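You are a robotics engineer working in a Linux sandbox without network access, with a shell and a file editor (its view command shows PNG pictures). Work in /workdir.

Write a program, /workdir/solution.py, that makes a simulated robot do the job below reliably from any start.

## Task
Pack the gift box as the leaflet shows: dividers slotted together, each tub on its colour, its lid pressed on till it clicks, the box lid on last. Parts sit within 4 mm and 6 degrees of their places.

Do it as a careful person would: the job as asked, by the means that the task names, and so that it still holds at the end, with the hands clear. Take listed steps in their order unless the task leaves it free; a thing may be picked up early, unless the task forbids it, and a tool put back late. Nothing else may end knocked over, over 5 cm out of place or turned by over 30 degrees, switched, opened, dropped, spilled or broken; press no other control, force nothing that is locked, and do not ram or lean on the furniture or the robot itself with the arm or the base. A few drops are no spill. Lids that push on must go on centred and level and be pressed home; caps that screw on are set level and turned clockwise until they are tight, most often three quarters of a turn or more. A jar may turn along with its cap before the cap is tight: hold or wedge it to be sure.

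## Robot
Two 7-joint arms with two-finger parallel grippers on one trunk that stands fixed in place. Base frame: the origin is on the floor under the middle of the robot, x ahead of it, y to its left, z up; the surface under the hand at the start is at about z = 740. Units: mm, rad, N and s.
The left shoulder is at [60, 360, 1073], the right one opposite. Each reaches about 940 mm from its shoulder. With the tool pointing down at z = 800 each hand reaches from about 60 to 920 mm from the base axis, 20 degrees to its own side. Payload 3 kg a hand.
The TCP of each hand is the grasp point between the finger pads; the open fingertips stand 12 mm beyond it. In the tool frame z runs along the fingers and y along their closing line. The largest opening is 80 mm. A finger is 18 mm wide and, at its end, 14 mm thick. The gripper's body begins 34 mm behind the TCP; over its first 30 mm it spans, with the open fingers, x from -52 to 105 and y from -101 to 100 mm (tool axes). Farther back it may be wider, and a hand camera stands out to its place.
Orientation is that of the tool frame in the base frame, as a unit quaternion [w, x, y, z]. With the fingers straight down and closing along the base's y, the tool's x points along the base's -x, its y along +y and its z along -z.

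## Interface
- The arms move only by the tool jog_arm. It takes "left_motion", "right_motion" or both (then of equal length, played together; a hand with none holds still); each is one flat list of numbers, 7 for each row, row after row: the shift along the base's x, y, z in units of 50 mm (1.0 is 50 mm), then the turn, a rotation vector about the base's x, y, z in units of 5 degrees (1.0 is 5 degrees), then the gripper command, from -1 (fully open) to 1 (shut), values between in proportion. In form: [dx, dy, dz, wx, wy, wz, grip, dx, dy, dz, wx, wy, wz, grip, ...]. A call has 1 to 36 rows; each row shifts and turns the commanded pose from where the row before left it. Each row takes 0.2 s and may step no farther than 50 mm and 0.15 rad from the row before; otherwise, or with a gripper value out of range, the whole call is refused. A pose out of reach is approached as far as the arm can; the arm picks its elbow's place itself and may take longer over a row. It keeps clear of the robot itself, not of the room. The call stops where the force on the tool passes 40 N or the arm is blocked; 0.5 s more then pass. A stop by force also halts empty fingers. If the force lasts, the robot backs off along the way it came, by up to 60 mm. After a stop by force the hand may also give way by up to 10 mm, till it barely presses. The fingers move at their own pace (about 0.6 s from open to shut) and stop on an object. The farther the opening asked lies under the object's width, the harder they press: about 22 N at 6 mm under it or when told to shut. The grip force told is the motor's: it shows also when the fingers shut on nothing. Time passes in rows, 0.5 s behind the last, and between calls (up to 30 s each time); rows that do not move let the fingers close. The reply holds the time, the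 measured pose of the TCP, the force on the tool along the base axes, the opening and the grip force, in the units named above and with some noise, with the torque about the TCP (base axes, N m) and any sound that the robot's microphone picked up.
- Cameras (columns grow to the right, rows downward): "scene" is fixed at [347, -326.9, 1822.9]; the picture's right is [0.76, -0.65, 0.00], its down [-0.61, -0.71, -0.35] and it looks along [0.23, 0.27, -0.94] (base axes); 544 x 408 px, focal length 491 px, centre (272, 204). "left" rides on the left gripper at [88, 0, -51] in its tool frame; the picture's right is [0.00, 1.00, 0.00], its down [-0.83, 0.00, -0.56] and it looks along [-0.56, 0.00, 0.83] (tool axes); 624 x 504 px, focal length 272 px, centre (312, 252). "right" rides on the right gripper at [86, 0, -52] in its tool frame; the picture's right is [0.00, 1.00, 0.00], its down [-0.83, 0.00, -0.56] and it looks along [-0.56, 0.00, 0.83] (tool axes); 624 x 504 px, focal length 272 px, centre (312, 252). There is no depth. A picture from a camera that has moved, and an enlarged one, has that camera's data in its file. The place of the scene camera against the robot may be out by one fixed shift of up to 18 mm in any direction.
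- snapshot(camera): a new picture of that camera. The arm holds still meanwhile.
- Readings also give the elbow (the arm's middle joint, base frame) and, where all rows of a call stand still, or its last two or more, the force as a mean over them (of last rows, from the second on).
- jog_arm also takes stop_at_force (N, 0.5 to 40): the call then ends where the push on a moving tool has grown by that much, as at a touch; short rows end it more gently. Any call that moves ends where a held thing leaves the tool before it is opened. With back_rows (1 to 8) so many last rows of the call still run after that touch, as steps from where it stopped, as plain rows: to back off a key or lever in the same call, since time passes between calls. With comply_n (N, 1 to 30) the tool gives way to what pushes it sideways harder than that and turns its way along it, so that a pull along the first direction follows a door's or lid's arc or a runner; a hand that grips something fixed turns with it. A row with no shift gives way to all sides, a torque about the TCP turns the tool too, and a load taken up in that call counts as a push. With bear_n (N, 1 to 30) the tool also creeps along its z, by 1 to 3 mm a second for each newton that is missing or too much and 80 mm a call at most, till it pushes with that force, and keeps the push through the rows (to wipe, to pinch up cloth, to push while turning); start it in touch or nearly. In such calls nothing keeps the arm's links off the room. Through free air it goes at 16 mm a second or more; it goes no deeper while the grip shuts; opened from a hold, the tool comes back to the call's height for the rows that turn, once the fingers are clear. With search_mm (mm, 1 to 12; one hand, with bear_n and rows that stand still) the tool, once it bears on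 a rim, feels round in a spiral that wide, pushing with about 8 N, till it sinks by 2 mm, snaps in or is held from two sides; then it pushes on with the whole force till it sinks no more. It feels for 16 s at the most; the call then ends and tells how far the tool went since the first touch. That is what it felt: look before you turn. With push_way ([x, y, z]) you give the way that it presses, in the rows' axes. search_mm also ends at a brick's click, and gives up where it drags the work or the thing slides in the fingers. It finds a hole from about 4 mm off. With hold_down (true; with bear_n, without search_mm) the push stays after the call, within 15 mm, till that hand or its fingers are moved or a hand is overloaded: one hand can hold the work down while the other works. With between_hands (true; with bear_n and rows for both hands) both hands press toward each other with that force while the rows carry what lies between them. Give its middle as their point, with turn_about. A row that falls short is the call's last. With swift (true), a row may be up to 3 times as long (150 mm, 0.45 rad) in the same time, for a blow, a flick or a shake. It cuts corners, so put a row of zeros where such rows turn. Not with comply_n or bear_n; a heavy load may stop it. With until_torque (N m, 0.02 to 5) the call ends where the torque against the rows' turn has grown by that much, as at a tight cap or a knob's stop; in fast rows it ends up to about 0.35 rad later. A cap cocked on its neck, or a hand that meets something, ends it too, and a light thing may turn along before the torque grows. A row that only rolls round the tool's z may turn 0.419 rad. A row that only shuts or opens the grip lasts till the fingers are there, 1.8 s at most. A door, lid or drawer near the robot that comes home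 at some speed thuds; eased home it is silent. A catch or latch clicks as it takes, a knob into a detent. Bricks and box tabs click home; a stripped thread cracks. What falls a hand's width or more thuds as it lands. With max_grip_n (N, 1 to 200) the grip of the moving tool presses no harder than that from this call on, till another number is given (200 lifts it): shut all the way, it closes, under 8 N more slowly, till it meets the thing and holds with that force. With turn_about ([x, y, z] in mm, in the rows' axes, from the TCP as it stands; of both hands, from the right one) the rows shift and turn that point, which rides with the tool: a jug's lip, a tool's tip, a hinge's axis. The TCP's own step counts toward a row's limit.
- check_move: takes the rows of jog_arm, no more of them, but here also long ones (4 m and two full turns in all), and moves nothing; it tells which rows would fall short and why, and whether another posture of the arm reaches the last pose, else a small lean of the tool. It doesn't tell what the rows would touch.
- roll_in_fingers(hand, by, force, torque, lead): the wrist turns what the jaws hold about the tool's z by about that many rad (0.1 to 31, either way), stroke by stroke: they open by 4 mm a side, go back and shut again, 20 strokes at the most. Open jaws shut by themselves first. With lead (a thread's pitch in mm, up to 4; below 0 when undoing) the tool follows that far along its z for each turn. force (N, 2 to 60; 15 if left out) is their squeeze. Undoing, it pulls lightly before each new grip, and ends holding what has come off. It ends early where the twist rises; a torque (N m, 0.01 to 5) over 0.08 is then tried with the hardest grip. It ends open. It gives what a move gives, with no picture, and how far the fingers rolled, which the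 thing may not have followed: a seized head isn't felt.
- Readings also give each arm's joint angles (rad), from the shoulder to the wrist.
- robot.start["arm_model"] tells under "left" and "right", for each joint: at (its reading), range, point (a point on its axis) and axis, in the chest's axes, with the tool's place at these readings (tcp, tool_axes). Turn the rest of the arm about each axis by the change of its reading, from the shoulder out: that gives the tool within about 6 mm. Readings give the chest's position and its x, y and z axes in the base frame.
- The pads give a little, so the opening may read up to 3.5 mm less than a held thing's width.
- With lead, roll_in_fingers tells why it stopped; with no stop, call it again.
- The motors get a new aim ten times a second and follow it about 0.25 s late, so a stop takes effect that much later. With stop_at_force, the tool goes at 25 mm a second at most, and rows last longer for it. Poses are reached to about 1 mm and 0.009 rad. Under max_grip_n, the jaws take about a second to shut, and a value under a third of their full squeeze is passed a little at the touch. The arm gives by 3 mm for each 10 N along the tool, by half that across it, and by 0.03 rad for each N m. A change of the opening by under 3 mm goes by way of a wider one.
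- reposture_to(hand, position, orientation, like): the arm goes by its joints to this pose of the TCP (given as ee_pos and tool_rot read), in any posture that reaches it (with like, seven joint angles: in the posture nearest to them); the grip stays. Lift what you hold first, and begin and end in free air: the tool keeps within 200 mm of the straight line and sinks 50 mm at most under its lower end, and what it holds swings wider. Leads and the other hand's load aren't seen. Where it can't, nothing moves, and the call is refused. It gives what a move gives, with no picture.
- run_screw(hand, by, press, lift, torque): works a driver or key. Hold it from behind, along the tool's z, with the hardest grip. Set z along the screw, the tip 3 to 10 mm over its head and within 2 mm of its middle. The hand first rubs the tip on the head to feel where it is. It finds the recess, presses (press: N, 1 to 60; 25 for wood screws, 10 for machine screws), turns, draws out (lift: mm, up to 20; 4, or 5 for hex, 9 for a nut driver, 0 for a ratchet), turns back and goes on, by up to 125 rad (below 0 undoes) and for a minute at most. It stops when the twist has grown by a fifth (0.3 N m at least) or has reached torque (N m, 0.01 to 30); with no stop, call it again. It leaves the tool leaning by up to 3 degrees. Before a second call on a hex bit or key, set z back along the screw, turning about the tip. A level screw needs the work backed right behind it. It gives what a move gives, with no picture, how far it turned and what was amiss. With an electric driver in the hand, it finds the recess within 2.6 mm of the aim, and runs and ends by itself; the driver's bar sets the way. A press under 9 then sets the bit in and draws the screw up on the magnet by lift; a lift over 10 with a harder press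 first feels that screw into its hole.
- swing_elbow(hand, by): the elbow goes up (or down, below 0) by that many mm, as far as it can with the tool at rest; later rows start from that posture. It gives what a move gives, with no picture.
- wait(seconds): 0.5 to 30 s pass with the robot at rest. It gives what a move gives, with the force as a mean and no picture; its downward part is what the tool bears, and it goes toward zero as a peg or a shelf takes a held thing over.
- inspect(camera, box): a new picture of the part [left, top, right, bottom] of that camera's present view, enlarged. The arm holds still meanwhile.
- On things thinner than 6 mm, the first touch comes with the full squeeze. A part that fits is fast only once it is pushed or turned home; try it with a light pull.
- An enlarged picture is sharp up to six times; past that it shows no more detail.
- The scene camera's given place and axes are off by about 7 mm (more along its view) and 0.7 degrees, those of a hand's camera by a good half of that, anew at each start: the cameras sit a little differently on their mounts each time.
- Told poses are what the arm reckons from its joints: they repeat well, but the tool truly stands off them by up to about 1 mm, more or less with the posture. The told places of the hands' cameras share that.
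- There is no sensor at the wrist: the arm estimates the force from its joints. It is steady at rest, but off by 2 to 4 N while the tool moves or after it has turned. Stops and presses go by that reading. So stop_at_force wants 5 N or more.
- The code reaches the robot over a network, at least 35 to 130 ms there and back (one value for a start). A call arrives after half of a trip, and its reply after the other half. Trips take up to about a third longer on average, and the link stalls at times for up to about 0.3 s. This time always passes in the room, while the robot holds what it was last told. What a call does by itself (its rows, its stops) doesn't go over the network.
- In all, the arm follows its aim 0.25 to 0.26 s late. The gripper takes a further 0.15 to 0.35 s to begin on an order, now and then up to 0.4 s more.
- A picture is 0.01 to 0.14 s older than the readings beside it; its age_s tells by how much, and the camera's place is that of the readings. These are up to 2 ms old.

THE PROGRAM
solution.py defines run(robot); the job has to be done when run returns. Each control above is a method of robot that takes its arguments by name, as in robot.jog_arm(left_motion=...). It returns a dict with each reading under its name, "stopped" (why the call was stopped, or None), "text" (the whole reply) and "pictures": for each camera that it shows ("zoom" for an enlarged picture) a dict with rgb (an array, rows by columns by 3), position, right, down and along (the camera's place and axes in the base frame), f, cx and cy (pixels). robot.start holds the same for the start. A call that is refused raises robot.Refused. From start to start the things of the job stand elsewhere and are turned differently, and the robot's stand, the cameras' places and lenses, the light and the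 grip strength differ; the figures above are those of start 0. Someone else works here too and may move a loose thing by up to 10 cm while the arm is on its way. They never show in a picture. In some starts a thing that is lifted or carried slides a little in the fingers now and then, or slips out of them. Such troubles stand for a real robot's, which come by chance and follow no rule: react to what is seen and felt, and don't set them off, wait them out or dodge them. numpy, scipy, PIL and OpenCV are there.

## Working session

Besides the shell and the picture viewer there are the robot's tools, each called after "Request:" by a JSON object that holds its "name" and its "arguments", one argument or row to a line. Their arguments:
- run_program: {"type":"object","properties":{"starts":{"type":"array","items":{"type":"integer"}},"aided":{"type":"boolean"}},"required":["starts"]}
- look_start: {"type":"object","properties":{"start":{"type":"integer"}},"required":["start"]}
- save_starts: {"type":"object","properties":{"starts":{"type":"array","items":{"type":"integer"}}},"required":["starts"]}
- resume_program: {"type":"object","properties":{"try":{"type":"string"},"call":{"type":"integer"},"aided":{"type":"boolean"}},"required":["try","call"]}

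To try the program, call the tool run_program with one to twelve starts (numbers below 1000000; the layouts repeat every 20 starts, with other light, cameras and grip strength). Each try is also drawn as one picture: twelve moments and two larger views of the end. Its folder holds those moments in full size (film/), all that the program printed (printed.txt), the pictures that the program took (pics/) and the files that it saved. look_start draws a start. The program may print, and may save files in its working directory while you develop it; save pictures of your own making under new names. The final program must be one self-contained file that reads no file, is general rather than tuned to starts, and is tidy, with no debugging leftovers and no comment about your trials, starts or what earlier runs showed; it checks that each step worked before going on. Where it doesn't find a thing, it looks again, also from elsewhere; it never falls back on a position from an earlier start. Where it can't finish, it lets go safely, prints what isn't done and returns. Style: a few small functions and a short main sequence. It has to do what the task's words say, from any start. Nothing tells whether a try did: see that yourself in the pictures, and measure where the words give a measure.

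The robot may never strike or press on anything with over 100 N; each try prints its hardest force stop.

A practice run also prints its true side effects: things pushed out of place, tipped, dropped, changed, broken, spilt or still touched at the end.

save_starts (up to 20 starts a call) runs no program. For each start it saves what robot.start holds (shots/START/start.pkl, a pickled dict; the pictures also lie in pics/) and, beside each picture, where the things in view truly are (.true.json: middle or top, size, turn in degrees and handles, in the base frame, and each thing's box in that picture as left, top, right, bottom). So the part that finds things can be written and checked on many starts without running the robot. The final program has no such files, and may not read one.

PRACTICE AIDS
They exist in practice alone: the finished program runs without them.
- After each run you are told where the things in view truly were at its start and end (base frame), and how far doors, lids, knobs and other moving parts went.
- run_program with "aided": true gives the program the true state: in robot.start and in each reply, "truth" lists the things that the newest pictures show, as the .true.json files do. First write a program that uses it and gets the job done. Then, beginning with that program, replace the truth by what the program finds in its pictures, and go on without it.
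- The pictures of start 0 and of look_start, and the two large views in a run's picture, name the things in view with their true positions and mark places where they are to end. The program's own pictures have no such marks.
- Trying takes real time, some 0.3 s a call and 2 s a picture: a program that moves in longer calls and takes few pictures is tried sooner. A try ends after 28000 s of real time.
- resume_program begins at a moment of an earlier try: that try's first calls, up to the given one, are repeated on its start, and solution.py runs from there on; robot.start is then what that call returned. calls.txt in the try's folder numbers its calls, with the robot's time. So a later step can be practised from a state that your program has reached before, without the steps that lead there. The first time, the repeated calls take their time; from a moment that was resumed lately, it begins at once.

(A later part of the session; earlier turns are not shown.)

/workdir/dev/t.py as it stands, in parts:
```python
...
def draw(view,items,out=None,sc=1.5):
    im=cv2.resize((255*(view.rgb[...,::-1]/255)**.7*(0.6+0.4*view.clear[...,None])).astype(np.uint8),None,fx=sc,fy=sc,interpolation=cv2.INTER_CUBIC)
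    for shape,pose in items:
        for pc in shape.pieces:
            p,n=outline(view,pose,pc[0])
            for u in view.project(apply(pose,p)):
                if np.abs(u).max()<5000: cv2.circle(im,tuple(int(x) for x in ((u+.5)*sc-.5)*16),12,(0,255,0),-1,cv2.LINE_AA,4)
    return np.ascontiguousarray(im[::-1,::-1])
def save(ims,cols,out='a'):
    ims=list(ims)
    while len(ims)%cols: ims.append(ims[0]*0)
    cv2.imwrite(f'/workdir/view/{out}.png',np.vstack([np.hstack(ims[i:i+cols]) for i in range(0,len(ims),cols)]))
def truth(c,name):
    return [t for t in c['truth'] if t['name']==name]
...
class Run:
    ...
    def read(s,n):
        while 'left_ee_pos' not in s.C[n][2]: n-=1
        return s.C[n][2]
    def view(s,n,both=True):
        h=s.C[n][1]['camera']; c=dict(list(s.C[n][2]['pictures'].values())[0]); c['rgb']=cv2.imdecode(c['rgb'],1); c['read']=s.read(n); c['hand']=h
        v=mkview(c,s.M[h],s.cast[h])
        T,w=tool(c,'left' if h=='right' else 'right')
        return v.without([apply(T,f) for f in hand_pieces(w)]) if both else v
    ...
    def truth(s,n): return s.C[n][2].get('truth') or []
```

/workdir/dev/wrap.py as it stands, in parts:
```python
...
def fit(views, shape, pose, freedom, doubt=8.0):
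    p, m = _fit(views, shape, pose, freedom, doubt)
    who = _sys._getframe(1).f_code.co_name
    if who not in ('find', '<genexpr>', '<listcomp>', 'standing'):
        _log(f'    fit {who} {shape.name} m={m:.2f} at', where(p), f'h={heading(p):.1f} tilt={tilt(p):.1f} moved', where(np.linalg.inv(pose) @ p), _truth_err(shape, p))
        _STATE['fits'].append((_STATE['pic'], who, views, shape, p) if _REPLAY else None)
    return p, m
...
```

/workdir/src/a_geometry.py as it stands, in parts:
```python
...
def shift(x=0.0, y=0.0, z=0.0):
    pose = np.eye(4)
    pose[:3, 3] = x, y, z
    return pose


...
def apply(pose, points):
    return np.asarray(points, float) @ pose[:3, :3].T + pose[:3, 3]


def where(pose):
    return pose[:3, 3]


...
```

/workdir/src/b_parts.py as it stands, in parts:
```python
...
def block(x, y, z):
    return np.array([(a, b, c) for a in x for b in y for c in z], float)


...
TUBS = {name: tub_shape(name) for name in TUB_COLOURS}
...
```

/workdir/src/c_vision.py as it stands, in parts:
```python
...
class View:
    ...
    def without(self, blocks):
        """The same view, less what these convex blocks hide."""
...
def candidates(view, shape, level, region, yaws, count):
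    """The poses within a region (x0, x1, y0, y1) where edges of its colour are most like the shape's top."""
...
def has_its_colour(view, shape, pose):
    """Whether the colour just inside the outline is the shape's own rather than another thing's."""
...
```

```bash
cd /workdir && cat > dev/t14.py <<'E'
LOAD='abc'; exec(open('/workdir/dev/t.py').read())
for s in range(4):
    R=Run(f'012_start{s}'); seen={}
    for i in range(len(R.C)):
        for t in R.truth(i):
            if t['name']=='tub lid' and 775<t['foot_top_z'][0]<783 and t['foot_top_z'][1]<795 and R.C[i][0]=='snapshot': seen[(round(t['centre'][0]/25),round(t['centre'][1]/25))]=(t['centre'][:2],t['foot_top_z'],t['tilt'])
    print(s,list(seen.values()))
    # things that jumped while not held
    last={}
    for i in range(len(R.C)):
        for t in R.truth(i):
            if t['name'] not in('tub lid','short divider'):
                c=np.array(t['centre']); r=R.read(i)
                d=min(np.linalg.norm(c-r[h+'_ee_pos']) for h in('left','right'))
                if t['name'] in last and np.linalg.norm(c-last[t['name']][1])>8 and d>40 and last[t['name']][2]>40 and 'divider' not in t['name']: print('   moved',t['name'],last[t['name']],i,c,round(d))
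                last[t['name']]=(i,c,round(d))
ims=[]
R=Run('012_start1'); n=[int(x) for x in re.findall(r'#(\d+) snapshot[^\n]*\n[^\n]*\n[^\n]*locate walnut',R.log)][0]
v=R.view(n); ims.append(draw(v,[(TUBS['walnut'],shift(530,-83,744))],sc=1.3))
R=Run('012_start2'); n=int(re.findall(r'pack_tub raisin call \d+\n  #(\d+)',R.log)[0]); v=R.view(n); sh=TUBS['raisin']
v=v.without([apply(shift(618,-12,740), block((-71, 71), (-105, 105), (0, 40)))])
for p0 in candidates(v,sh,742,(358,918,-262,688),[0],6):
    p,m=fit([v],sh,p0,[8,8,1,0,0,0]); print(where(p0),where(p),m,has_its_colour(v,sh,p))
ims.append(draw(v,[],sc=1.3))
save(ims,2)
E
python dev/t14.py
```

```text
0 [([550.0, 51.0], [778.0, 789.0], 0), ([618.0, 51.0], [778.0, 789.0], 0), ([615.0, -19.0], [778.0, 789.0], 0), ([546.0, -20.0], [778.0, 789.0], 0)]
1 [([519.0, 52.0], [778.0, 789.0], 0), ([585.0, 57.0], [778.0, 789.0], 0), ([594.0, -10.0], [778.0, 789.0], 0), ([523.0, -17.0], [778.0, 789.0], 0)]
2 [([593.0, 60.0], [778.0, 789.0], 0), ([659.0, 59.0], [778.0, 789.0], 0), ([589.0, -8.0], [778.0, 789.0], 0), ([586.0, -76.0], [778.0, 789.0], 0), ([657.0, -77.0], [778.0, 789.0], 0), ([656.0, -11.0], [778.0, 789.0], 0)]
3 [([620.0, -14.0], [778.0, 789.0], 0), ([684.0, -7.0], [778.0, 789.0], 0), ([694.0, -76.0], [778.0, 789.0], 0), ([635.0, -151.0], [778.0, 789.0], 0), ([700.0, -143.0], [778.0, 789.0], 0), ([626.0, -83.0], [778.0, 789.0], 0)]
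   moved walnut tub (96, array([647., 364., 761.]), 347) 97 [708. 375. 761.] 97
   moved walnut tub (97, array([708., 375., 761.]), 97) 98 [716. 376. 761.] 103
   moved walnut tub (98, array([716., 376., 761.]), 103) 99 [727. 378. 761.] 110
[510. 240. 742.] [509.86 239.09 741.65] 0.7183673469387755 False
[502. 230. 742.] [502.44 230.14 741.98] 0.2141736352245112 False
[ 588. -170.  742.] [ 589.42 -167.37  741.97] 0.32033076251845466 False
[520. 250. 742.] [519.71 247.9  741.99] 0.22653785745080254 False
[416. 386. 742.] [416.52 386.57 742.09] 0.23008791017132033 False
[508. 284. 742.] [510.42 279.92 742.01] 0.062276198629428826 False
```

View /workdir/view/a.png

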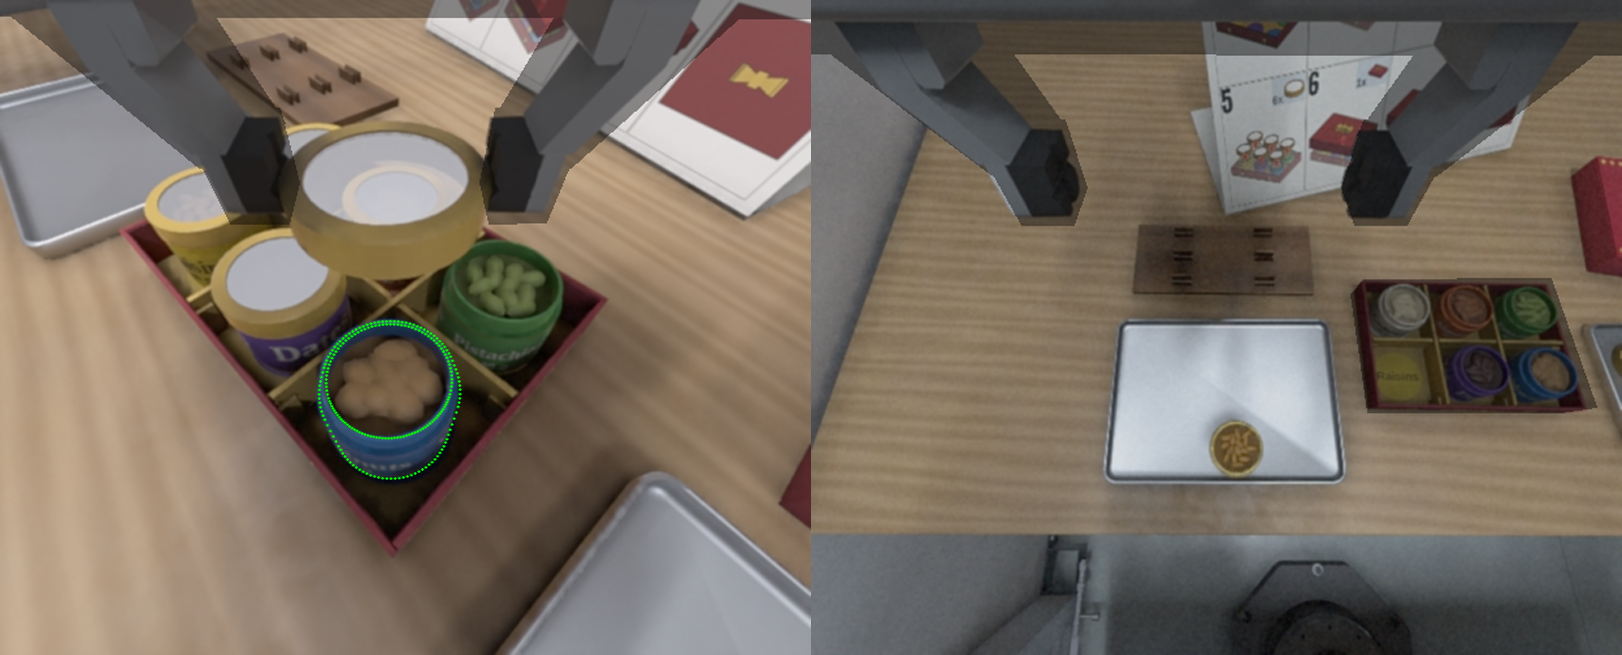

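```bash
cd /workdir && for s in 0 2 3; do echo start $s; grep -E "fit (check|held_at)" runs/012_start$s/log.txt | grep -v "tub lid" | sed -e 's/  */ /g' -e 's/at \[[^]]*\] //' -e 's/ fit //' | cut -c1-125 | paste - - | sed -e 's/\tcheck [a-z]* [a-z]*/ ||/' -e 's/held_at//' -e 's/h=[-0-9.]* //g' ; done; grep -h "held_at tub lid" runs/012_start[023]/log.txt | sed -e 's/.*m=/m=/' -e 's/at \[[^]]*\] //' -e 's/ err.*//' -e 's/h=[-0-9.]* //' | paste - - - ; grep -h -B1 -A1 "mount" runs/012*/log.txt | grep mount
```

```text
start 0
 long divider m=0.64 tilt=0.7 moved [-1. 0.1 -1.6] err [ 0.4 0.3 -1.5] dyaw -0.2 ttilt 0 || m=0.55 tilt=0.6 moved [1.5 0.1 0.2] err [ 0. -1.6 -0.1] dyaw -0.2 ttilt 0
 short divider m=0.64 tilt=0.2 moved [ 0.4 -0.1 -0.1] err [-0. -0.6 -0.8] dyaw -0.2 ttilt 0 || m=0.48 tilt=0.3 moved [-1.7 0. -2.3] err [-1.9 -0.7 -2.5] dyaw 0.1 ttilt 0
 short divider m=0.63 tilt=0.3 moved [-0.7 -0.1 -1.4] err [ 0.7 -0.5 -1. ] dyaw 0.1 ttilt 0 || m=0.49 tilt=0.7 moved [-1.5 -0.6 -3.1] err [-1.9 0. -3. ] dyaw -0.1 ttilt 0
 pistachio tub m=0.68 tilt=0.3 moved [-0.4 -0.2 0.1] err [ 0.1 -0.6 -0.1] ttilt 0 || m=0.93 tilt=0.1 moved [0.6 0.2 0.1] err [ 0.3 -0.4 -0.1] ttilt 0
 walnut tub m=0.75 tilt=0.6 moved [ 0.1 0.1 -0.3] err [ 0.4 -0.3 -0.5] ttilt 1 || m=0.86 tilt=0.2 moved [ 1.1 -2.2 0.2] err [-0.1 -0.8 -0.1] ttilt 0
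 almond tub m=0.76 tilt=0.2 moved [-0. -0.1 -0.6] err [ 0.3 -0.7 0.3] ttilt 0 || m=0.87 tilt=0.2 moved [0. 0.7 0.3] err [-0. -0. 0.1] ttilt 0
 date tub m=0.76 tilt=0.6 moved [ 0.5 -0.2 0.6] err [ 0.2 -0.8 -0.1] ttilt 0 || m=0.83 tilt=0.2 moved [-0.1 -0.8 -0. ] err [-0.1 -0. -0.1] ttilt 0
 cashew tub m=0.72 tilt=0.8 moved [ 0.7 -0.1 0.4] err [ 0.6 -0.4 0.4] ttilt 0 || m=0.92 tilt=0.2 moved [0.5 0.8 0.2] err [-0.2 -0.2 0.1] ttilt 0
 raisin tub m=0.68 tilt=0.4 moved [0. 0.1 0.7] err [-0.1 0.4 0.1] ttilt 0 || m=0.88 tilt=0.2 moved [ 1.3 0.2 -0. ] err [ 0. 0. -0.2] ttilt 0
 box lid m=0.80 tilt=1.4 moved [ 0.5 -0.4 -1.1] err [ 0.2 -0.7 -1.4] dyaw -0.0 ttilt 1 || m=0.85 tilt=0.4 moved [-0.1 -0.3 -0.1] err [ 0.7 -1.3 -1.6] dyaw 0.0 ttilt 0
start 2
 long divider m=0.59 tilt=0.7 moved [ 0.1 0.2 -1.2] err [ 0.8 0. -1.5] dyaw 0.1 ttilt 0 || m=0.56 tilt=0.8 moved [ 0.8 0.8 -1.1] err [ 0. 0.5 -1.4] dyaw -0.5 ttilt 0
 short divider m=0.55 tilt=0.9 moved [-0.3 0.5 -0.5] err [-0.3 0.9 -0.3] dyaw 0.3 ttilt 0 || m=0.54 tilt=1.1 moved [ 2.2 -0.4 -2.8] err [ 1.1 1.2 -3.3] dyaw -0.5 ttilt 0
 short divider m=0.49 tilt=0.6 moved [-1. 0.6 -1. ] err [-0.6 0.9 -1.1] dyaw -1.0 ttilt 0 || m=0.60 tilt=1.6 moved [ 0.9 -0.4 0.1] err [ 0.4 0.3 -0.2] dyaw -0.3 ttilt 0
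 pistachio tub m=0.59 tilt=0.9 moved [ 0.5 0.5 -0.3] err [ 0.7 1.2 -0.9] ttilt 0 || m=0.80 tilt=0.2 moved [0.2 0.2 0.1] err [ 0.2 0.4 -0.4] ttilt 0
 walnut tub m=0.66 tilt=0.4 moved [-0.3 0.5 0.8] err [ 0.7 0.8 -0.5] ttilt 0 || m=0.75 tilt=0.2 moved [-0.2 -0.6 0.4] err [ 0.4 0.8 -0.1] ttilt 0
 almond tub m=0.70 tilt=0.5 moved [-0.9 0.5 1.4] err [0.3 1.5 0.4] ttilt 0 || m=0.72 tilt=0.7 moved [0.3 0.8 0.7] err [0.1 1.6 0.2] ttilt 0
 date tub m=0.65 tilt=0.4 moved [ 0.4 0.5 -0.3] err [ 0.1 1.1 -1. ] ttilt 0 || m=0.79 tilt=0.3 moved [0.4 0.4 0.3] err [-0. 0.7 -0.3] ttilt 0
 cashew tub m=0.70 tilt=0.8 moved [ 0.1 0.5 -0.4] err [0.2 1.1 0.2] ttilt 1 || m=0.83 tilt=0.5 moved [0.5 0.1 0.9] err [-0.7 2. 0.4] ttilt 0
 raisin tub m=0.61 tilt=0.2 moved [-1.3 0.5 0.6] err [-0.6 1.8 0.2] ttilt 0 || m=0.88 tilt=0.1 moved [1. 0.3 0.2] err [ 0.9 1. -0.4] ttilt 0
 box lid m=0.86 tilt=0.6 moved [ 0.1 -0.2 -0.8] err [-0.2 -0.4 -1.8] dyaw 0.5 ttilt 0 || m=0.84 tilt=1.0 moved [-0.1 0.2 0.7] err [-1.5 -0.3 -1.2] dyaw 0.1 ttilt 0
start 3
 long divider m=0.55 tilt=1.1 moved [-1. 0.4 -1.2] err [ 0.6 0.8 -0.8] dyaw -0.4 ttilt 0 || m=0.52 tilt=0.8 moved [0.2 0.1 0.4] err [0.2 0.6 0.3] dyaw -0.4 ttilt 0
 short divider m=0.65 tilt=1.3 moved [-0.3 0.4 -1.5] err [-0.4 0. -0.9] dyaw -0.6 ttilt 1 || m=0.49 tilt=0.5 moved [ 0.1 -0.7 -2.2] err [-0.6 -0.4 -2.5] dyaw -0.6 ttilt 0
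 short divider m=0.74 tilt=1.2 moved [-0.4 0.3 -2.4] err [-1.2 0.5 -1.2] dyaw -0.3 ttilt 0 || m=0.58 tilt=1.5 moved [ 1.7 -1.4 0.4] err [ 0.9 -0.2 0.2] dyaw -0.6 ttilt 0
 pistachio tub m=0.70 tilt=0.7 moved [ 1.1 0.4 -1. ] err [ 1.1 -1. -0.4] ttilt 0 || m=0.72 tilt=0.2 moved [-0.2 -0. 0. ] err [ 1.1 0.5 -0.4] ttilt 0
 walnut tub m=0.67 tilt=0.5 moved [0.4 0.5 0.4] err [ 1.3 0.3 -0.7] ttilt 0 || m=0.83 tilt=0.3 moved [0.1 0.4 0.7] err [0.2 0.1 0.2] ttilt 0
 almond tub m=0.67 tilt=0.5 moved [-0.5 0.4 -0.8] err [ 0.5 -0.1 0.1] ttilt 1 || m=0.81 tilt=0.4 moved [ 0.2 -1.4 0.6] err [ 0.4 0.7 -0.1] ttilt 0
 date tub m=0.64 tilt=0.5 moved [ 0.3 0.4 -0.5] err [ 0.8 0.1 -0.7] ttilt 0 || m=0.86 tilt=0.3 moved [ 0.6 -0.1 0.2] err [ 0.9 0.2 -0.4] ttilt 0
 cashew tub m=0.66 tilt=0.7 moved [0.6 0.2 0.3] err [ 0.8 -0.4 -0.3] ttilt 0 || m=0.82 tilt=0.2 moved [0. 1.1 0.6] err [ 0.5 -0.1 0.1] ttilt 0
 raisin tub m=0.64 tilt=0.8 moved [0.2 0.2 0.4] err [ 0.4 -0.5 -0.4] ttilt 1 || m=0.89 tilt=0.1 moved [0.2 0.7 0.3] err [ 0.2 0.3 -0.3] ttilt 0
 box lid m=0.70 tilt=0.3 moved [ 0.9 0.2 -1.1] err [ 1. -2.2 -1.5] dyaw 0.4 ttilt 0 || m=0.78 tilt=0.3 moved [0.5 0.9 0.4] err [ 0.8 -1.2 -1.6] dyaw -0.5 ttilt 0
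m=0.82 tilt=1.1 moved [-0.8 -0.3  1.8]	m=0.78 tilt=1.0 moved [-0.8 -0.   0.9]	m=0.80 tilt=1.2 moved [-0.6 -0.1  1. ]
m=0.86 tilt=0.8 moved [-0.4  0.   1.7]	m=0.82 tilt=0.8 moved [-0.6  0.   0.9]	m=0.74 tilt=1.0 moved [0.  0.1 1.5]
m=0.75 tilt=1.1 moved [-0.8 -0.3  0.8]	m=0.79 tilt=0.6 moved [-0.3 -0.3  1.1]	m=0.80 tilt=1.0 moved [-0.2 -0.1  2.2]
m=0.79 tilt=1.3 moved [-0.2 -0.2  1.3]	m=0.77 tilt=0.8 moved [-1.   0.2  0.2]	m=0.82 tilt=0.8 moved [-0.1  0.3 -0.2]
m=0.76 tilt=0.9 moved [0.2 0.4 1.1]	m=0.82 tilt=0.7 moved [-0.4  0.3  1.2]	m=0.74 tilt=1.3 moved [-0.4  0.4  0.9]
m=0.82 tilt=1.1 moved [0.6 0.3 0.7]		
    mount 2.82 1.19 -11.14 0.142 -0.233 0.092 box [578.2 -20.3 740. ] -0.08 err [ 0.2 -0.3  0. ] dyaw -0.1 ttilt 0
    mount 0.2 7.03 10.71 -0.382 0.286 -0.126 box [578.2 -20.3 740. ] -0.11 err [ 0.2 -0.3  0. ] dyaw -0.1 ttilt 0
    mount -3.6 0.5 4.19 -0.183 -0.35 0.142 box [556.7 -14.1 740. ] 5.99 err [-0.3  0.9  0. ] dyaw -0.0 ttilt 0
    mount 0.88 1.57 3.73 0.068 0.026 0.049 box [556. -15. 740.] 6.06 err [-1.  0.  0.] dyaw 0.1 ttilt 0
    mount 0.27 1.14 -7.25 0.375 -0.467 -0.417 box [617.6 -11.9 740. ] -0.95 err [-0.4  0.1  0. ] dyaw 0.0 ttilt 0
    mount -0.97 -1.74 -4.67 -0.419 -0.032 -0.167 box [617.9 -11.7 740. ] -1.32 err [-0.1  0.3  0. ] dyaw -0.3 ttilt 0
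    mount 0.56 1.23 3.93 -0.174 -0.031 -0.324 box [654.8 -80.4 740. ] 7.27 err [-0.2 -0.4  0. ] dyaw 0.3 ttilt 0
    mount -1.29 1.99 1.1 -0.306 -0.154 0.321 box [655.3 -80.6 740. ] 6.80 err [ 0.3 -0.6  0. ] dyaw -0.2 ttilt 0
```

```bash
cd /workdir && ls && ls src dev runs && wc -l src/*.py && cat src/a_geometry.py src/b_parts.py
```

```text
dev
pics
runs
shots
solution.py
src
start0
view
dev:
base.py
build.sh
cal0.py
calls.py
data.pkl
geo.pkl
lg.sh
m.py
m_left.npy
meas.py
meas2.py
mech2.pkl
mont.py
mounts.pkl
mp.py
t.py
t1.py
t10.py
t11.py
t12.py
t13.py
t14.py
t2.py
t3.py
t4.py
t5.py
t6.py
t7.py
t8.py
t9.py
wrap.py

runs:
002_start0
003_start0
004_start0
005_start0
006_start0
007_start0
008_start0
009_start0
010_start0
010_start1
010_start2
010_start3
011_start1
012_start0
012_start1
012_start2
012_start3

src:
a_geometry.py
b_parts.py
c_vision.py
d_arm.py
e_bench.py
f_handling.py
g_job.py
   61 src/a_geometry.py
   61 src/b_parts.py
  204 src/c_vision.py
   84 src/d_arm.py
   99 src/e_bench.py
   97 src/f_handling.py
  143 src/g_job.py
  749 total
"""Packs the gift box: dividers, tubs, tub lids and the box lid, in the leaflet's order.

Every part is found in the hand cameras' pictures by fitting its outline.  A pose is a 4x4
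matrix in the base frame; lengths are in mm and angles in degrees.
"""
from copy import copy
from dataclasses import dataclass, replace

import cv2
import numpy as np
from scipy.ndimage import binary_erosion, gaussian_filter1d
from scipy.optimize import least_squares, linear_sum_assignment
from scipy.spatial.transform import Rotation

# ---------------------------------------------------------------- poses

TABLE = 740.0


def shift(x=0.0, y=0.0, z=0.0):
    pose = np.eye(4)
    pose[:3, 3] = x, y, z
    return pose


def turn(x=0.0, y=0.0, z=0.0):
    pose = np.eye(4)
    pose[:3, :3] = Rotation.from_rotvec([x, y, z], degrees=True).as_matrix()
    return pose


def step(six):
    return shift(*six[:3]) @ turn(*six[3:])


def apply(pose, points):
    return np.asarray(points, float) @ pose[:3, :3].T + pose[:3, 3]


def where(pose):
    return pose[:3, 3]


def heading(pose):
    return np.degrees(np.arctan2(pose[1, 0], pose[0, 0]))


def tilt(pose):
    return np.degrees(np.arccos(np.clip(pose[2, 2], -1, 1)))


def gap(a, b):
    """Level distance between two poses."""
    return np.linalg.norm(where(a)[:2] - where(b)[:2])


def tool_at(point, yaw=0.0, pitch=0.0):
    """Fingers down; the camera looks towards yaw, more steeply the greater the pitch."""
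    return shift(*point) @ turn(z=yaw) @ turn(y=180 + pitch)


# ---------------------------------------------------------------- the parts

# Colours are (log red/green, log green/blue), which shade hardly changes.
WOOD, RED, GOLD, STEEL = (0.22, 0.32), (0.90, 0.0), (0.24, 0.68), (0.0, 0.0)
TUB_COLOURS = {"pistachio": (-0.41, 0.50), "walnut": (-0.27, -0.28), "almond": (0.60, 0.36),
               "date": (0.26, -0.47), "cashew": (0.06, 0.14), "raisin": (0.18, 0.90)}
HOLLOW = None               # in place of a colour: darker than its rim
FLOOR = 4.0                 # height of the box floor, and of the trays' floors
CELLS = [(x, y) for y in (-68.0, 0.0, 68.0) for x in (34.0, -34.0)]


def ring(radius, z, x=0.0, y=0.0):
    angles = np.linspace(0, 2 * np.pi, 48, endpoint=False)
    return np.c_[x + radius * np.cos(angles), y + radius * np.sin(angles), np.full(48, z)]


def block(x, y, z):
    return np.array([(a, b, c) for a in x for b in y for c in z], float)


@dataclass(frozen=True, eq=False)
class Shape:
    """A thing as convex pieces (corner points, colour); its origin is under its middle."""
    name: str
    pieces: tuple
    rounding: float = 0.0   # radius of its corners, seen from above

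    @property
    def points(self):
        return np.vstack([corners for corners, _ in self.pieces])

    @property
    def size(self):
        """Half its length, half its width, and its height."""
        return self.points.max(0)

    @property
    def colour(self):
        return self.pieces[0][1]


def tub_shape(name):
    body = np.vstack([ring(26, 0.5), ring(26.1, 33.5), ring(23.6, 41.8)])
    return Shape(name + " tub", ((body, TUB_COLOURS[name]), (ring(22.1, 41.8), HOLLOW)), 26)


def divider_shape(name, length):
    return Shape(name + " divider", ((block((-length / 2, length / 2), (-1, 1), (0, 26)), GOLD),))


BOX = Shape("box", ((block((-71, 71), (-105, 105), (FLOOR, 30)), RED),))
BOX_LID = Shape("box lid", ((block((-76, 76), (-110, 110), (0, 38)), RED),))
BOW = Shape("bow", ((block((-16, 16), (-38, 38), (38, 55)), GOLD),))
LONG, SHORT = divider_shape("long", 202), divider_shape("short", 134)
TUBS = {name: tub_shape(name) for name in TUB_COLOURS}
LID = Shape("tub lid", ((ring(21, 10.2), STEEL),
                        (np.vstack([ring(27.1, 0), ring(27.1, 10.3), ring(26.4, 11)]), GOLD)), 27)
TRAY = Shape("tray", ((np.vstack([ring(14, z, x, y) for x in (-73.5, 73.5) for y in (-108.5, 108.5)
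                                  for z in (2, 13)]), STEEL),), 14)
```

```bash
cd /workdir && cat src/c_vision.py
```

```text
# ---------------------------------------------------------------- seeing

OUTLINE_POINTS = 120


def chroma(rgb):
    logs = np.log(rgb + 6.0)
    return np.stack([logs[..., 0] - logs[..., 1], logs[..., 1] - logs[..., 2]], -1)


def colour_cast(rgb):
    """How far the camera's colours are off, judged by the wooden table."""
    colours, wood = chroma(cv2.blur(rgb.astype(np.float32), (5, 5)))[::4, ::4].reshape(-1, 2), WOOD
    for width in (0.2, 0.12, 0.12):
        wood = np.median(colours[np.linalg.norm(colours - wood, axis=1) < width], axis=0)
    return np.nan_to_num(wood - WOOD)


def hand_pieces(opening):
    """The fingers and the hand's body as convex pieces in the tool frame."""
    pieces = [block((-30, 30), (-101, 101), (-60, -35))]
    for side in (-1, 1):
        pad, back, knee, root = side * (opening / 2 + np.array([0, 15, 20, 37]))
        pieces.append(block((-9, 9), (pad, back), (-8, 12)))
        pieces.append(np.vstack([block((-10, 10), (pad, back), (-4,)), block((-16, 16), (knee, root), (-45,))]))
    return pieces


class View:
    """A picture with its camera's pose and a mask of what is in plain view."""

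    def __init__(self, picture, mount, cast=0.0):
        self.told = shift(*picture["position"])
        axes = np.c_[picture["right"], picture["down"], picture["along"]]
        self.told[:3, :3] = Rotation.from_matrix(axes).as_matrix()
        self.camera = self.told @ mount
        self.f, self.centre = picture["f"], np.array([picture["cx"], picture["cy"]]) - 0.5
        self.rgb = cv2.GaussianBlur(picture["rgb"].astype(np.float32), (0, 0), 0.7)
        self.cast = cast
        self.clear = np.ones(self.rgb.shape[:2], np.float32)

    def project(self, points):
        local = (points - where(self.camera)) @ self.camera[:3, :3]
        return self.centre + self.f * local[..., :2] / np.maximum(local[..., 2:], 1.0)

    def without(self, blocks):
        """The same view, less what these convex blocks hide."""
        view = copy(self)
        view.clear = self.clear.copy()
        for corners in blocks:
            if np.max((corners - where(self.camera)) @ self.camera[:3, 2]) > 1:
                hull = cv2.convexHull(np.clip(self.project(corners), -30000, 30000).astype(np.int32))
                cv2.fillConvexPoly(view.clear, hull, 0.0)
        return view

    def unshaded(self):
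        """The same view in even brightness, free of the glints and shadows on bare steel."""
        view = copy(self)
        view.rgb = 120 * (self.rgb + 6) / (self.rgb + 6).mean(2, keepdims=True) - 6
        return view

    def read(self, pixels):
        """Colours at a 2-D array of pixels, and whether each is in plain view."""
        pixels = pixels.astype(np.float32)
        rgb = cv2.remap(self.rgb, pixels, None, cv2.INTER_LINEAR, borderMode=cv2.BORDER_REPLICATE)
        return rgb, cv2.remap(self.clear, pixels, None, cv2.INTER_NEAREST) > 0

    def colours(self, points):
        rgb, seen = self.read(self.project(points))
        return chroma(rgb) - self.cast, seen

    def scale(self, pose):
        """Pixels to a millimetre at this pose."""
        return self.f / max((where(pose) - where(self.camera)) @ self.camera[:3, 2], 20.0)


def outline(view, pose, corners):
    """Points on a convex piece's outline (its own frame), with the outward normals in the picture."""
    pixels = view.project(apply(pose, corners))
    first = cv2.convexHull(pixels.astype(np.float32), returnPoints=False)[:, 0]
    second = np.roll(first, -1)
    along = pixels[second] - pixels[first]
    length = np.linalg.norm(along, axis=1)
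    counts = np.maximum(1, np.round(OUTLINE_POINTS * length ** 0.6 / np.sum(length ** 0.6))).astype(int)
    side = np.repeat(np.arange(len(first)), counts)
    share = np.concatenate([(np.arange(n) + 0.5) / n for n in counts])[:, None]
    normals = np.c_[along[:, 1], -along[:, 0]] / np.maximum(length, 1e-6)[:, None]
    return corners[first][side] * (1 - share) + corners[second][side] * share, normals[side]


def edges(view, pose, piece, reach):
    """Looks up to reach pixels across a piece's outline for the edge where its colour ends."""
    points, normals = outline(view, pose, piece[0])
    offsets = np.arange(-reach - 4, reach + 4.1, 0.5)
    pixels = view.project(apply(pose, points))[:, None] + offsets[:, None] * normals[:, None]
    rgb, seen = view.read(pixels)
    if piece[1] is HOLLOW:
        brightness = np.log(gaussian_filter1d(rgb.mean(2), 1.0, axis=1) + 10)
        rise = 10 * (brightness[:, 7:-5] - brightness[:, 5:-7])
    else:
        unlike = gaussian_filter1d(np.linalg.norm(chroma(rgb) - view.cast - piece[1], axis=2), 1.5, axis=1)
        rise = (unlike[:, 12:] - unlike[:, :-12]) / (0.25 + unlike[:, :-12])
    slope = np.linalg.norm(gaussian_filter1d(rgb, 1.2, axis=1, order=1), axis=2)[:, 6:-6]
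    slope /= 20 + gaussian_filter1d(rgb.mean(2), 6, axis=1)[:, 6:-6]
    strength = slope * np.clip(rise + 0.1, 0, 1)
    best = 1 + np.argmax((strength * np.exp(-0.7 * (offsets[6:-6] / reach) ** 2))[:, 1:-1], axis=1)
    rows = np.arange(len(best))
    before, peak, after = (strength[rows, best + i] for i in (-1, 0, 1))
    nudge = np.clip((after - before) / np.maximum(2 * peak - before - after, 1e-6) / 4, -0.25, 0.25)
    found = pixels[rows, best + 6] + nudge[:, None] * normals
    weight = np.clip(peak / 0.02, 0, 1) * (peak >= np.maximum(before, after))
    visible = seen[rows, best + 2] & seen[rows, best + 10]
    return points[visible], normals[visible], found[visible], weight[visible]


def fit(views, shape, pose, freedom, doubt=8.0):
    """Refines a pose, good to doubt mm, by the shape's edges in these views.

    freedom: how far it may be off along and about its own axes.  Returns the pose and its
    match, the share of the outline that lies on edges."""
    start, six, freedom = pose, np.zeros(6), np.maximum(freedom, 1e-4)
    scale = max(view.scale(pose) for view in views)
    for reach in np.geomspace(max(doubt * scale, 3), 3, 6).round():
        measured = [(view, *edges(view, pose, piece, reach)) for view in views for piece in shape.pieces]
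        weight = np.concatenate([m[4] for m in measured])
        if len(weight) < 12:
            return start, 0.0

        def misses(six):
            moved = start @ step(six)
            return np.concatenate([np.sum((view.project(apply(moved, points)) - found) * normals, 1)
                                   for view, points, normals, found, _ in measured])

        slopes = np.stack([(misses(six + d) - misses(six)) / 0.01 for d in 0.01 * np.eye(6)], 1) * freedom
        for softness in (reach / 2, reach / 3, reach / 4):
            miss = misses(six)
            trust = weight / (1 + (miss / softness) ** 2) ** 2 / softness ** 2 / 4
            six -= freedom * np.linalg.solve(slopes.T * trust @ slopes + np.eye(6),
                                             slopes.T * trust @ miss + six / freedom)
        pose = start @ step(six)
    expected = max(len(weight), 0.4 * OUTLINE_POINTS * len(measured))
    return pose, float(np.sum(weight * (np.abs(misses(six)) < 1.0 + 0.3 * scale)) / expected)


def stencil(shape, yaw, cell):
    """The edges of the shape's top, seen from above, as complex numbers of twice their direction."""
    half = int(np.linalg.norm(shape.size[:2]) / cell) + 4
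    marks = np.zeros((2 * half + 1,) * 2, np.complex64)
    for corners, _ in shape.pieces:
        top = apply(turn(z=yaw), corners[corners[:, 2] > corners[:, 2].max() - 0.5]) / cell + half
        top = cv2.convexHull(top[:, :2].astype(np.float32))[:, 0]
        for a, b in zip(top, np.roll(top, -1, 0)):
            along = complex(*(b - a))
            places = np.linspace(a, b, int(2 * abs(along)) + 1, endpoint=False).round().astype(int)
            np.add.at(marks, tuple(places.T), -along ** 2 / abs(along) / len(places))
    return marks / np.abs(marks).sum()


def candidates(view, shape, level, region, yaws, count):
    """The poses within a region (x0, x1, y0, y1) where edges of its colour are most like the shape's top."""
    cell = 2.0
    border = int(np.linalg.norm(shape.size[:2]) / cell) + 4
    xs, ys = (np.arange(low - cell * border, high + cell * border, cell) for low, high in (region[:2], region[2:]))
    grid = np.stack(np.meshgrid(xs, ys, [level + shape.size[2]], indexing="ij"), -1)[:, :, 0]
    rgb, seen = view.read(view.project(grid))
    width = np.clip(0.5 * np.linalg.norm(np.subtract(shape.colour, WOOD)), 0.15, 0.3)
    likeness = np.exp(-np.sum((chroma(rgb) - view.cast - shape.colour) ** 2, 2) / width ** 2)
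    slope_x, slope_y = np.gradient(cv2.GaussianBlur(np.log(rgb + 10), (0, 0), 0.6), axis=(0, 1))
    slope = slope_x + 1j * slope_y
    field = np.sum(slope ** 2, 2) / (np.sum(np.abs(slope) ** 2, 2) + 0.005)
    field *= (0.15 + cv2.dilate(likeness, np.ones((3, 3)))) * binary_erosion(seen, iterations=2)
    scores = np.array([sum(cv2.filter2D(np.float32(part(field)), -1, np.float32(part(marks))) for part in (np.real, np.imag))
                       for marks in (stencil(shape, yaw, cell) for yaw in yaws)])[:, border:-border, border:-border]
    best, found = scores.max(0), []
    while len(found) < count and best.max() > 0.06:
        i, j = np.unravel_index(best.argmax(), best.shape)
        found.append(shift(xs[i + border], ys[j + border], level) @ turn(z=yaws[scores[:, i, j].argmax()]))
        cv2.circle(best, (int(j), int(i)), 6, -1.0, -1)
    return found


def has_its_colour(view, shape, pose):
    """Whether the colour just inside the outline is the shape's own rather than another thing's."""
    points, normals = outline(view, pose, shape.pieces[0][0])
    inwards = np.array([2, 3])[:, None, None] * max(0.7 * view.scale(pose), 1.0) * normals
    rgb, seen = view.read(view.project(apply(pose, points)) - inwards)
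    if not seen.any():
        return False
    colour = np.median(chroma(rgb[seen]), axis=0) - view.cast
    distances = np.linalg.norm(colour - [shape.colour, WOOD, RED, STEEL, *TUB_COLOURS.values()], axis=1)
    return distances[0] < distances.min() + 0.08


def find(view, shape, level, region, yaws=(0,), count=8):
    """The poses of the things of this shape that stand within a region, the best match first."""
    freedom = [8, 8, 1, 0, 0, 4 * (len(yaws) > 1)]
    fits = [fit([view], shape, pose, freedom) for pose in candidates(view, shape, level, region, yaws, count)]
    found = []
    for pose, match in sorted(fits, key=lambda pair: -pair[1]):
        if match > 0.45 and has_its_colour(view, shape, pose) and all(gap(pose, other) > 25 for other in found):
            found.append(pose)
    return found
```

```bash
cd /workdir && cat src/d_arm.py src/e_bench.py
```

```text
# ---------------------------------------------------------------- moving


class Setback(Exception):
    """A step that did not work out."""


def need(condition, complaint):
    if not condition:
        raise Setback(complaint)


class Arm:
    """One arm with its gripper and its camera."""

    def __init__(self, robot, name, side):
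        self.robot, self.name, self.side = robot, name, side
        self.reply, self.opening = robot.start, 80.0
        self.mount, self.cast = np.eye(4), colour_cast(robot.start["pictures"][name]["rgb"])

    @property
    def pose(self):
        w, x, y, z = self.reply[self.name + "_tool_rot"]
        pose = shift(*self.reply[self.name + "_ee_pos"])
        pose[:3, :3] = Rotation.from_quat([x, y, z, w]).as_matrix()
        return pose

    @property
    def width(self):
        return self.reply[self.name + "_gripper_width"]

    def hand(self):
        return [apply(self.pose, piece) for piece in hand_pieces(self.width)]

    def way_to(self, goal):
        turning = Rotation.from_matrix(goal[:3, :3] @ self.pose[:3, :3].T).as_rotvec(degrees=True)
        return np.r_[where(goal) - where(self.pose), turning]

    def jog(self, way, shares, **options):
        """Goes the way in rows of these shares; returns why it was stopped, if it was."""
        rows = [[*share * way[:3] / 50, *share * way[3:] / 5, 1 - self.opening / 40] for share in shares]
        for first in range(0, len(rows), 36):
            motion = [float(number) for row in rows[first:first + 36] for number in row]
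            self.reply = self.robot.jog_arm(**{self.name + "_motion": motion}, **options)
            if self.reply["stopped"]:
                break
        return self.reply["stopped"]

    def move(self, goal):
        """Goes straight to a pose through free air, easing in and out."""
        way = self.way_to(goal)
        count = int(max(np.linalg.norm(way[:3]) / 31.5, np.linalg.norm(way[3:]) / 5)) + 2
        shares = np.diff(1 - np.cos(np.linspace(0, np.pi, count + 1))) / 2
        stopped = self.jog(way, [*shares, 0])
        need(not stopped, f"the {self.name} hand was stopped: {stopped}")

    def settle(self, goal):
        """Goes to a pose and corrects what it is off."""
        for _ in range(3):
            self.move(goal)
            way = self.way_to(goal)
            if np.linalg.norm(way[:2]) < 1.0 and abs(way[2]) < 1.5 and np.linalg.norm(way[3:]) < 0.6:
                break
        need(np.linalg.norm(way) < 3, f"the {self.name} hand does not reach")

    def feel(self, goal, force):
        """Goes slowly to a pose; returns whether it met something on the way."""
        way = self.way_to(goal)
        count = int(np.linalg.norm(way[:3]) / 2.5) + 1
        return bool(self.jog(way, [1 / count] * count + [0], stop_at_force=force))

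    def rise(self, height):
        if where(self.pose)[2] < height:
            self.move(shift(z=height - where(self.pose)[2]) @ self.pose)

    def fingers(self, opening):
        self.opening = opening
        self.jog(np.zeros(6), [0, 0, 0])

    def look(self):
        picture = self.robot.snapshot(camera=self.name)["pictures"][self.name]
        return View(picture, self.mount, self.cast).without(self.hand())


# ---------------------------------------------------------------- the bench

SAFE = TABLE + 100          # the fingers, and all that they hold but the box lid, clear everything here
TURNS = np.arange(-30, 31, 3)
ON_TABLE = [6, 6, 0.5, 0, 0, 3]


class Bench:
    """The two arms and what is known of the box."""

    def __init__(self, robot):
        self.left, self.right = Arm(robot, "left", 1), Arm(robot, "right", -1)
        self.box = shift(590, -30, TABLE)
        self.cells = {}     # each tub's cell, in the box's frame
        self.packed = []    # (shape, pose in the box's frame) of what sticks out of the box

    def near_box(self, x, y, z):
        return where(self.box) + [x, y, z]

    def park(self, arm):
        arm.rise(SAFE)
        arm.move(tool_at(self.near_box(-60, 380 * arm.side, 260)))

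    def survey(self, arm, attempt=0):
        """A picture of this arm's half of the table, from another place at each attempt."""
        x, y, pitch = [(-40, 270, 15), (20, 350, 25), (-110, 170, 5)][attempt % 3]
        arm.rise(SAFE)
        arm.opening = 80
        arm.move(tool_at(self.near_box(x, (y if arm.side > 0 else -70 - y), 320), 0, pitch))
        return arm.look()

    def looks(self, arm, both):
        """This arm's view, and with both the other's too, less the hand in its way."""
        other = self.right if arm is self.left else self.left
        return [arm.look().without(other.hand()), other.look().without(arm.hand())] if both else [arm.look()]

    def region(self, arm):
        x, y, _ = where(self.box)
        return (x - 260, x + 300, y - 250, y + 700) if arm.side > 0 else (x - 260, x + 300, y - 750, y + 100)

    def refind_box(self, views):
        hidden = [apply(self.box @ pose, shape.points) for shape, pose in self.packed]
        pose, match = fit([view.without(hidden) for view in views], BOX, self.box, ON_TABLE, 5)
        need(match > 0.4, "the box is not where it was")
        self.box = pose


def find_box(bench, view):
    found = find(view, BOX, TABLE, (400, 800, -250, 200), TURNS, 3)
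    need(found, "the box is not to be seen")
    bench.box = found[0]


def read_spots(view, box):
    """Which tub belongs in which cell, by the colours on the box's floor."""
    colours = [np.median(view.colours(apply(box, ring(20, FLOOR, *cell))[None])[0][0], axis=0) for cell in CELLS]
    names, unlike = list(TUB_COLOURS), np.array(colours)[:, None] - list(TUB_COLOURS.values())
    cells, tubs = linear_sum_assignment(np.sum(unlike ** 2, axis=2))
    return {names[tub]: shift(*CELLS[cell], FLOOR) for cell, tub in zip(cells, tubs)}


def calibrate(bench, arm):
    """Finds how the camera truly sits on the hand, from three looks at the empty box."""
    sights, marks = [], np.vstack([BOX.points, [(*cell, FLOOR) for cell in CELLS]])
    for x, y, z, yaw, pitch in [(-40, 0, 160, 0, 5), (-30, 0, 200, -45, -5), (20, 20, 160, -90, 15)]:
        arm.move(tool_at(bench.near_box(x, y * arm.side, z), yaw * arm.side, pitch))
        view = arm.look()
        found = candidates(view, BOX, TABLE, (400, 800, -250, 200), TURNS, 2)
        need(found, "the box is not to be seen")
        pose, _ = max((fit([view], BOX, pose, [10, 10, 8, 0.5, 0.5, 5], 14) for pose in found), key=lambda pair: pair[1])
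        bench.cells = bench.cells or read_spots(view, pose)
        spots = [(apply(cell, ring(27, 0)), TUB_COLOURS[name]) for name, cell in bench.cells.items()]
        pose, match = fit([view], replace(BOX, pieces=(*BOX.pieces, *spots)), pose, [10, 10, 8, 1, 1, 5], 6)
        need(match > 0.55, "the box is not seen clearly")
        sights.append((view, view.project(apply(pose, marks))))

    def misses(guess):
        for view, _ in sights:
            view.camera = view.told @ step(guess[:6])
        box = shift(*guess[6:8], TABLE) @ turn(z=guess[8])
        return np.ravel([view.project(apply(box, marks)) - pixels for view, pixels in sights])

    best = least_squares(misses, [0, 0, 0, 0, 0, 0, *where(pose)[:2], heading(pose)])
    need(np.std(best.fun) < 1.5, "the looks at the box disagree")
    arm.mount, bench.box = step(best.x[:6]), shift(*best.x[6:8], TABLE) @ turn(z=best.x[8])


def get_ready(bench, attempt):
    bench.cells = {}
    for arm in (bench.right, bench.left):
        arm.rise(TABLE + 220)
        bench.park(arm)
    find_box(bench, bench.survey(bench.left, attempt + 2))
    bench.park(bench.left)
    for arm in (bench.right, bench.left):
        calibrate(bench, arm)
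        bench.park(arm)
```

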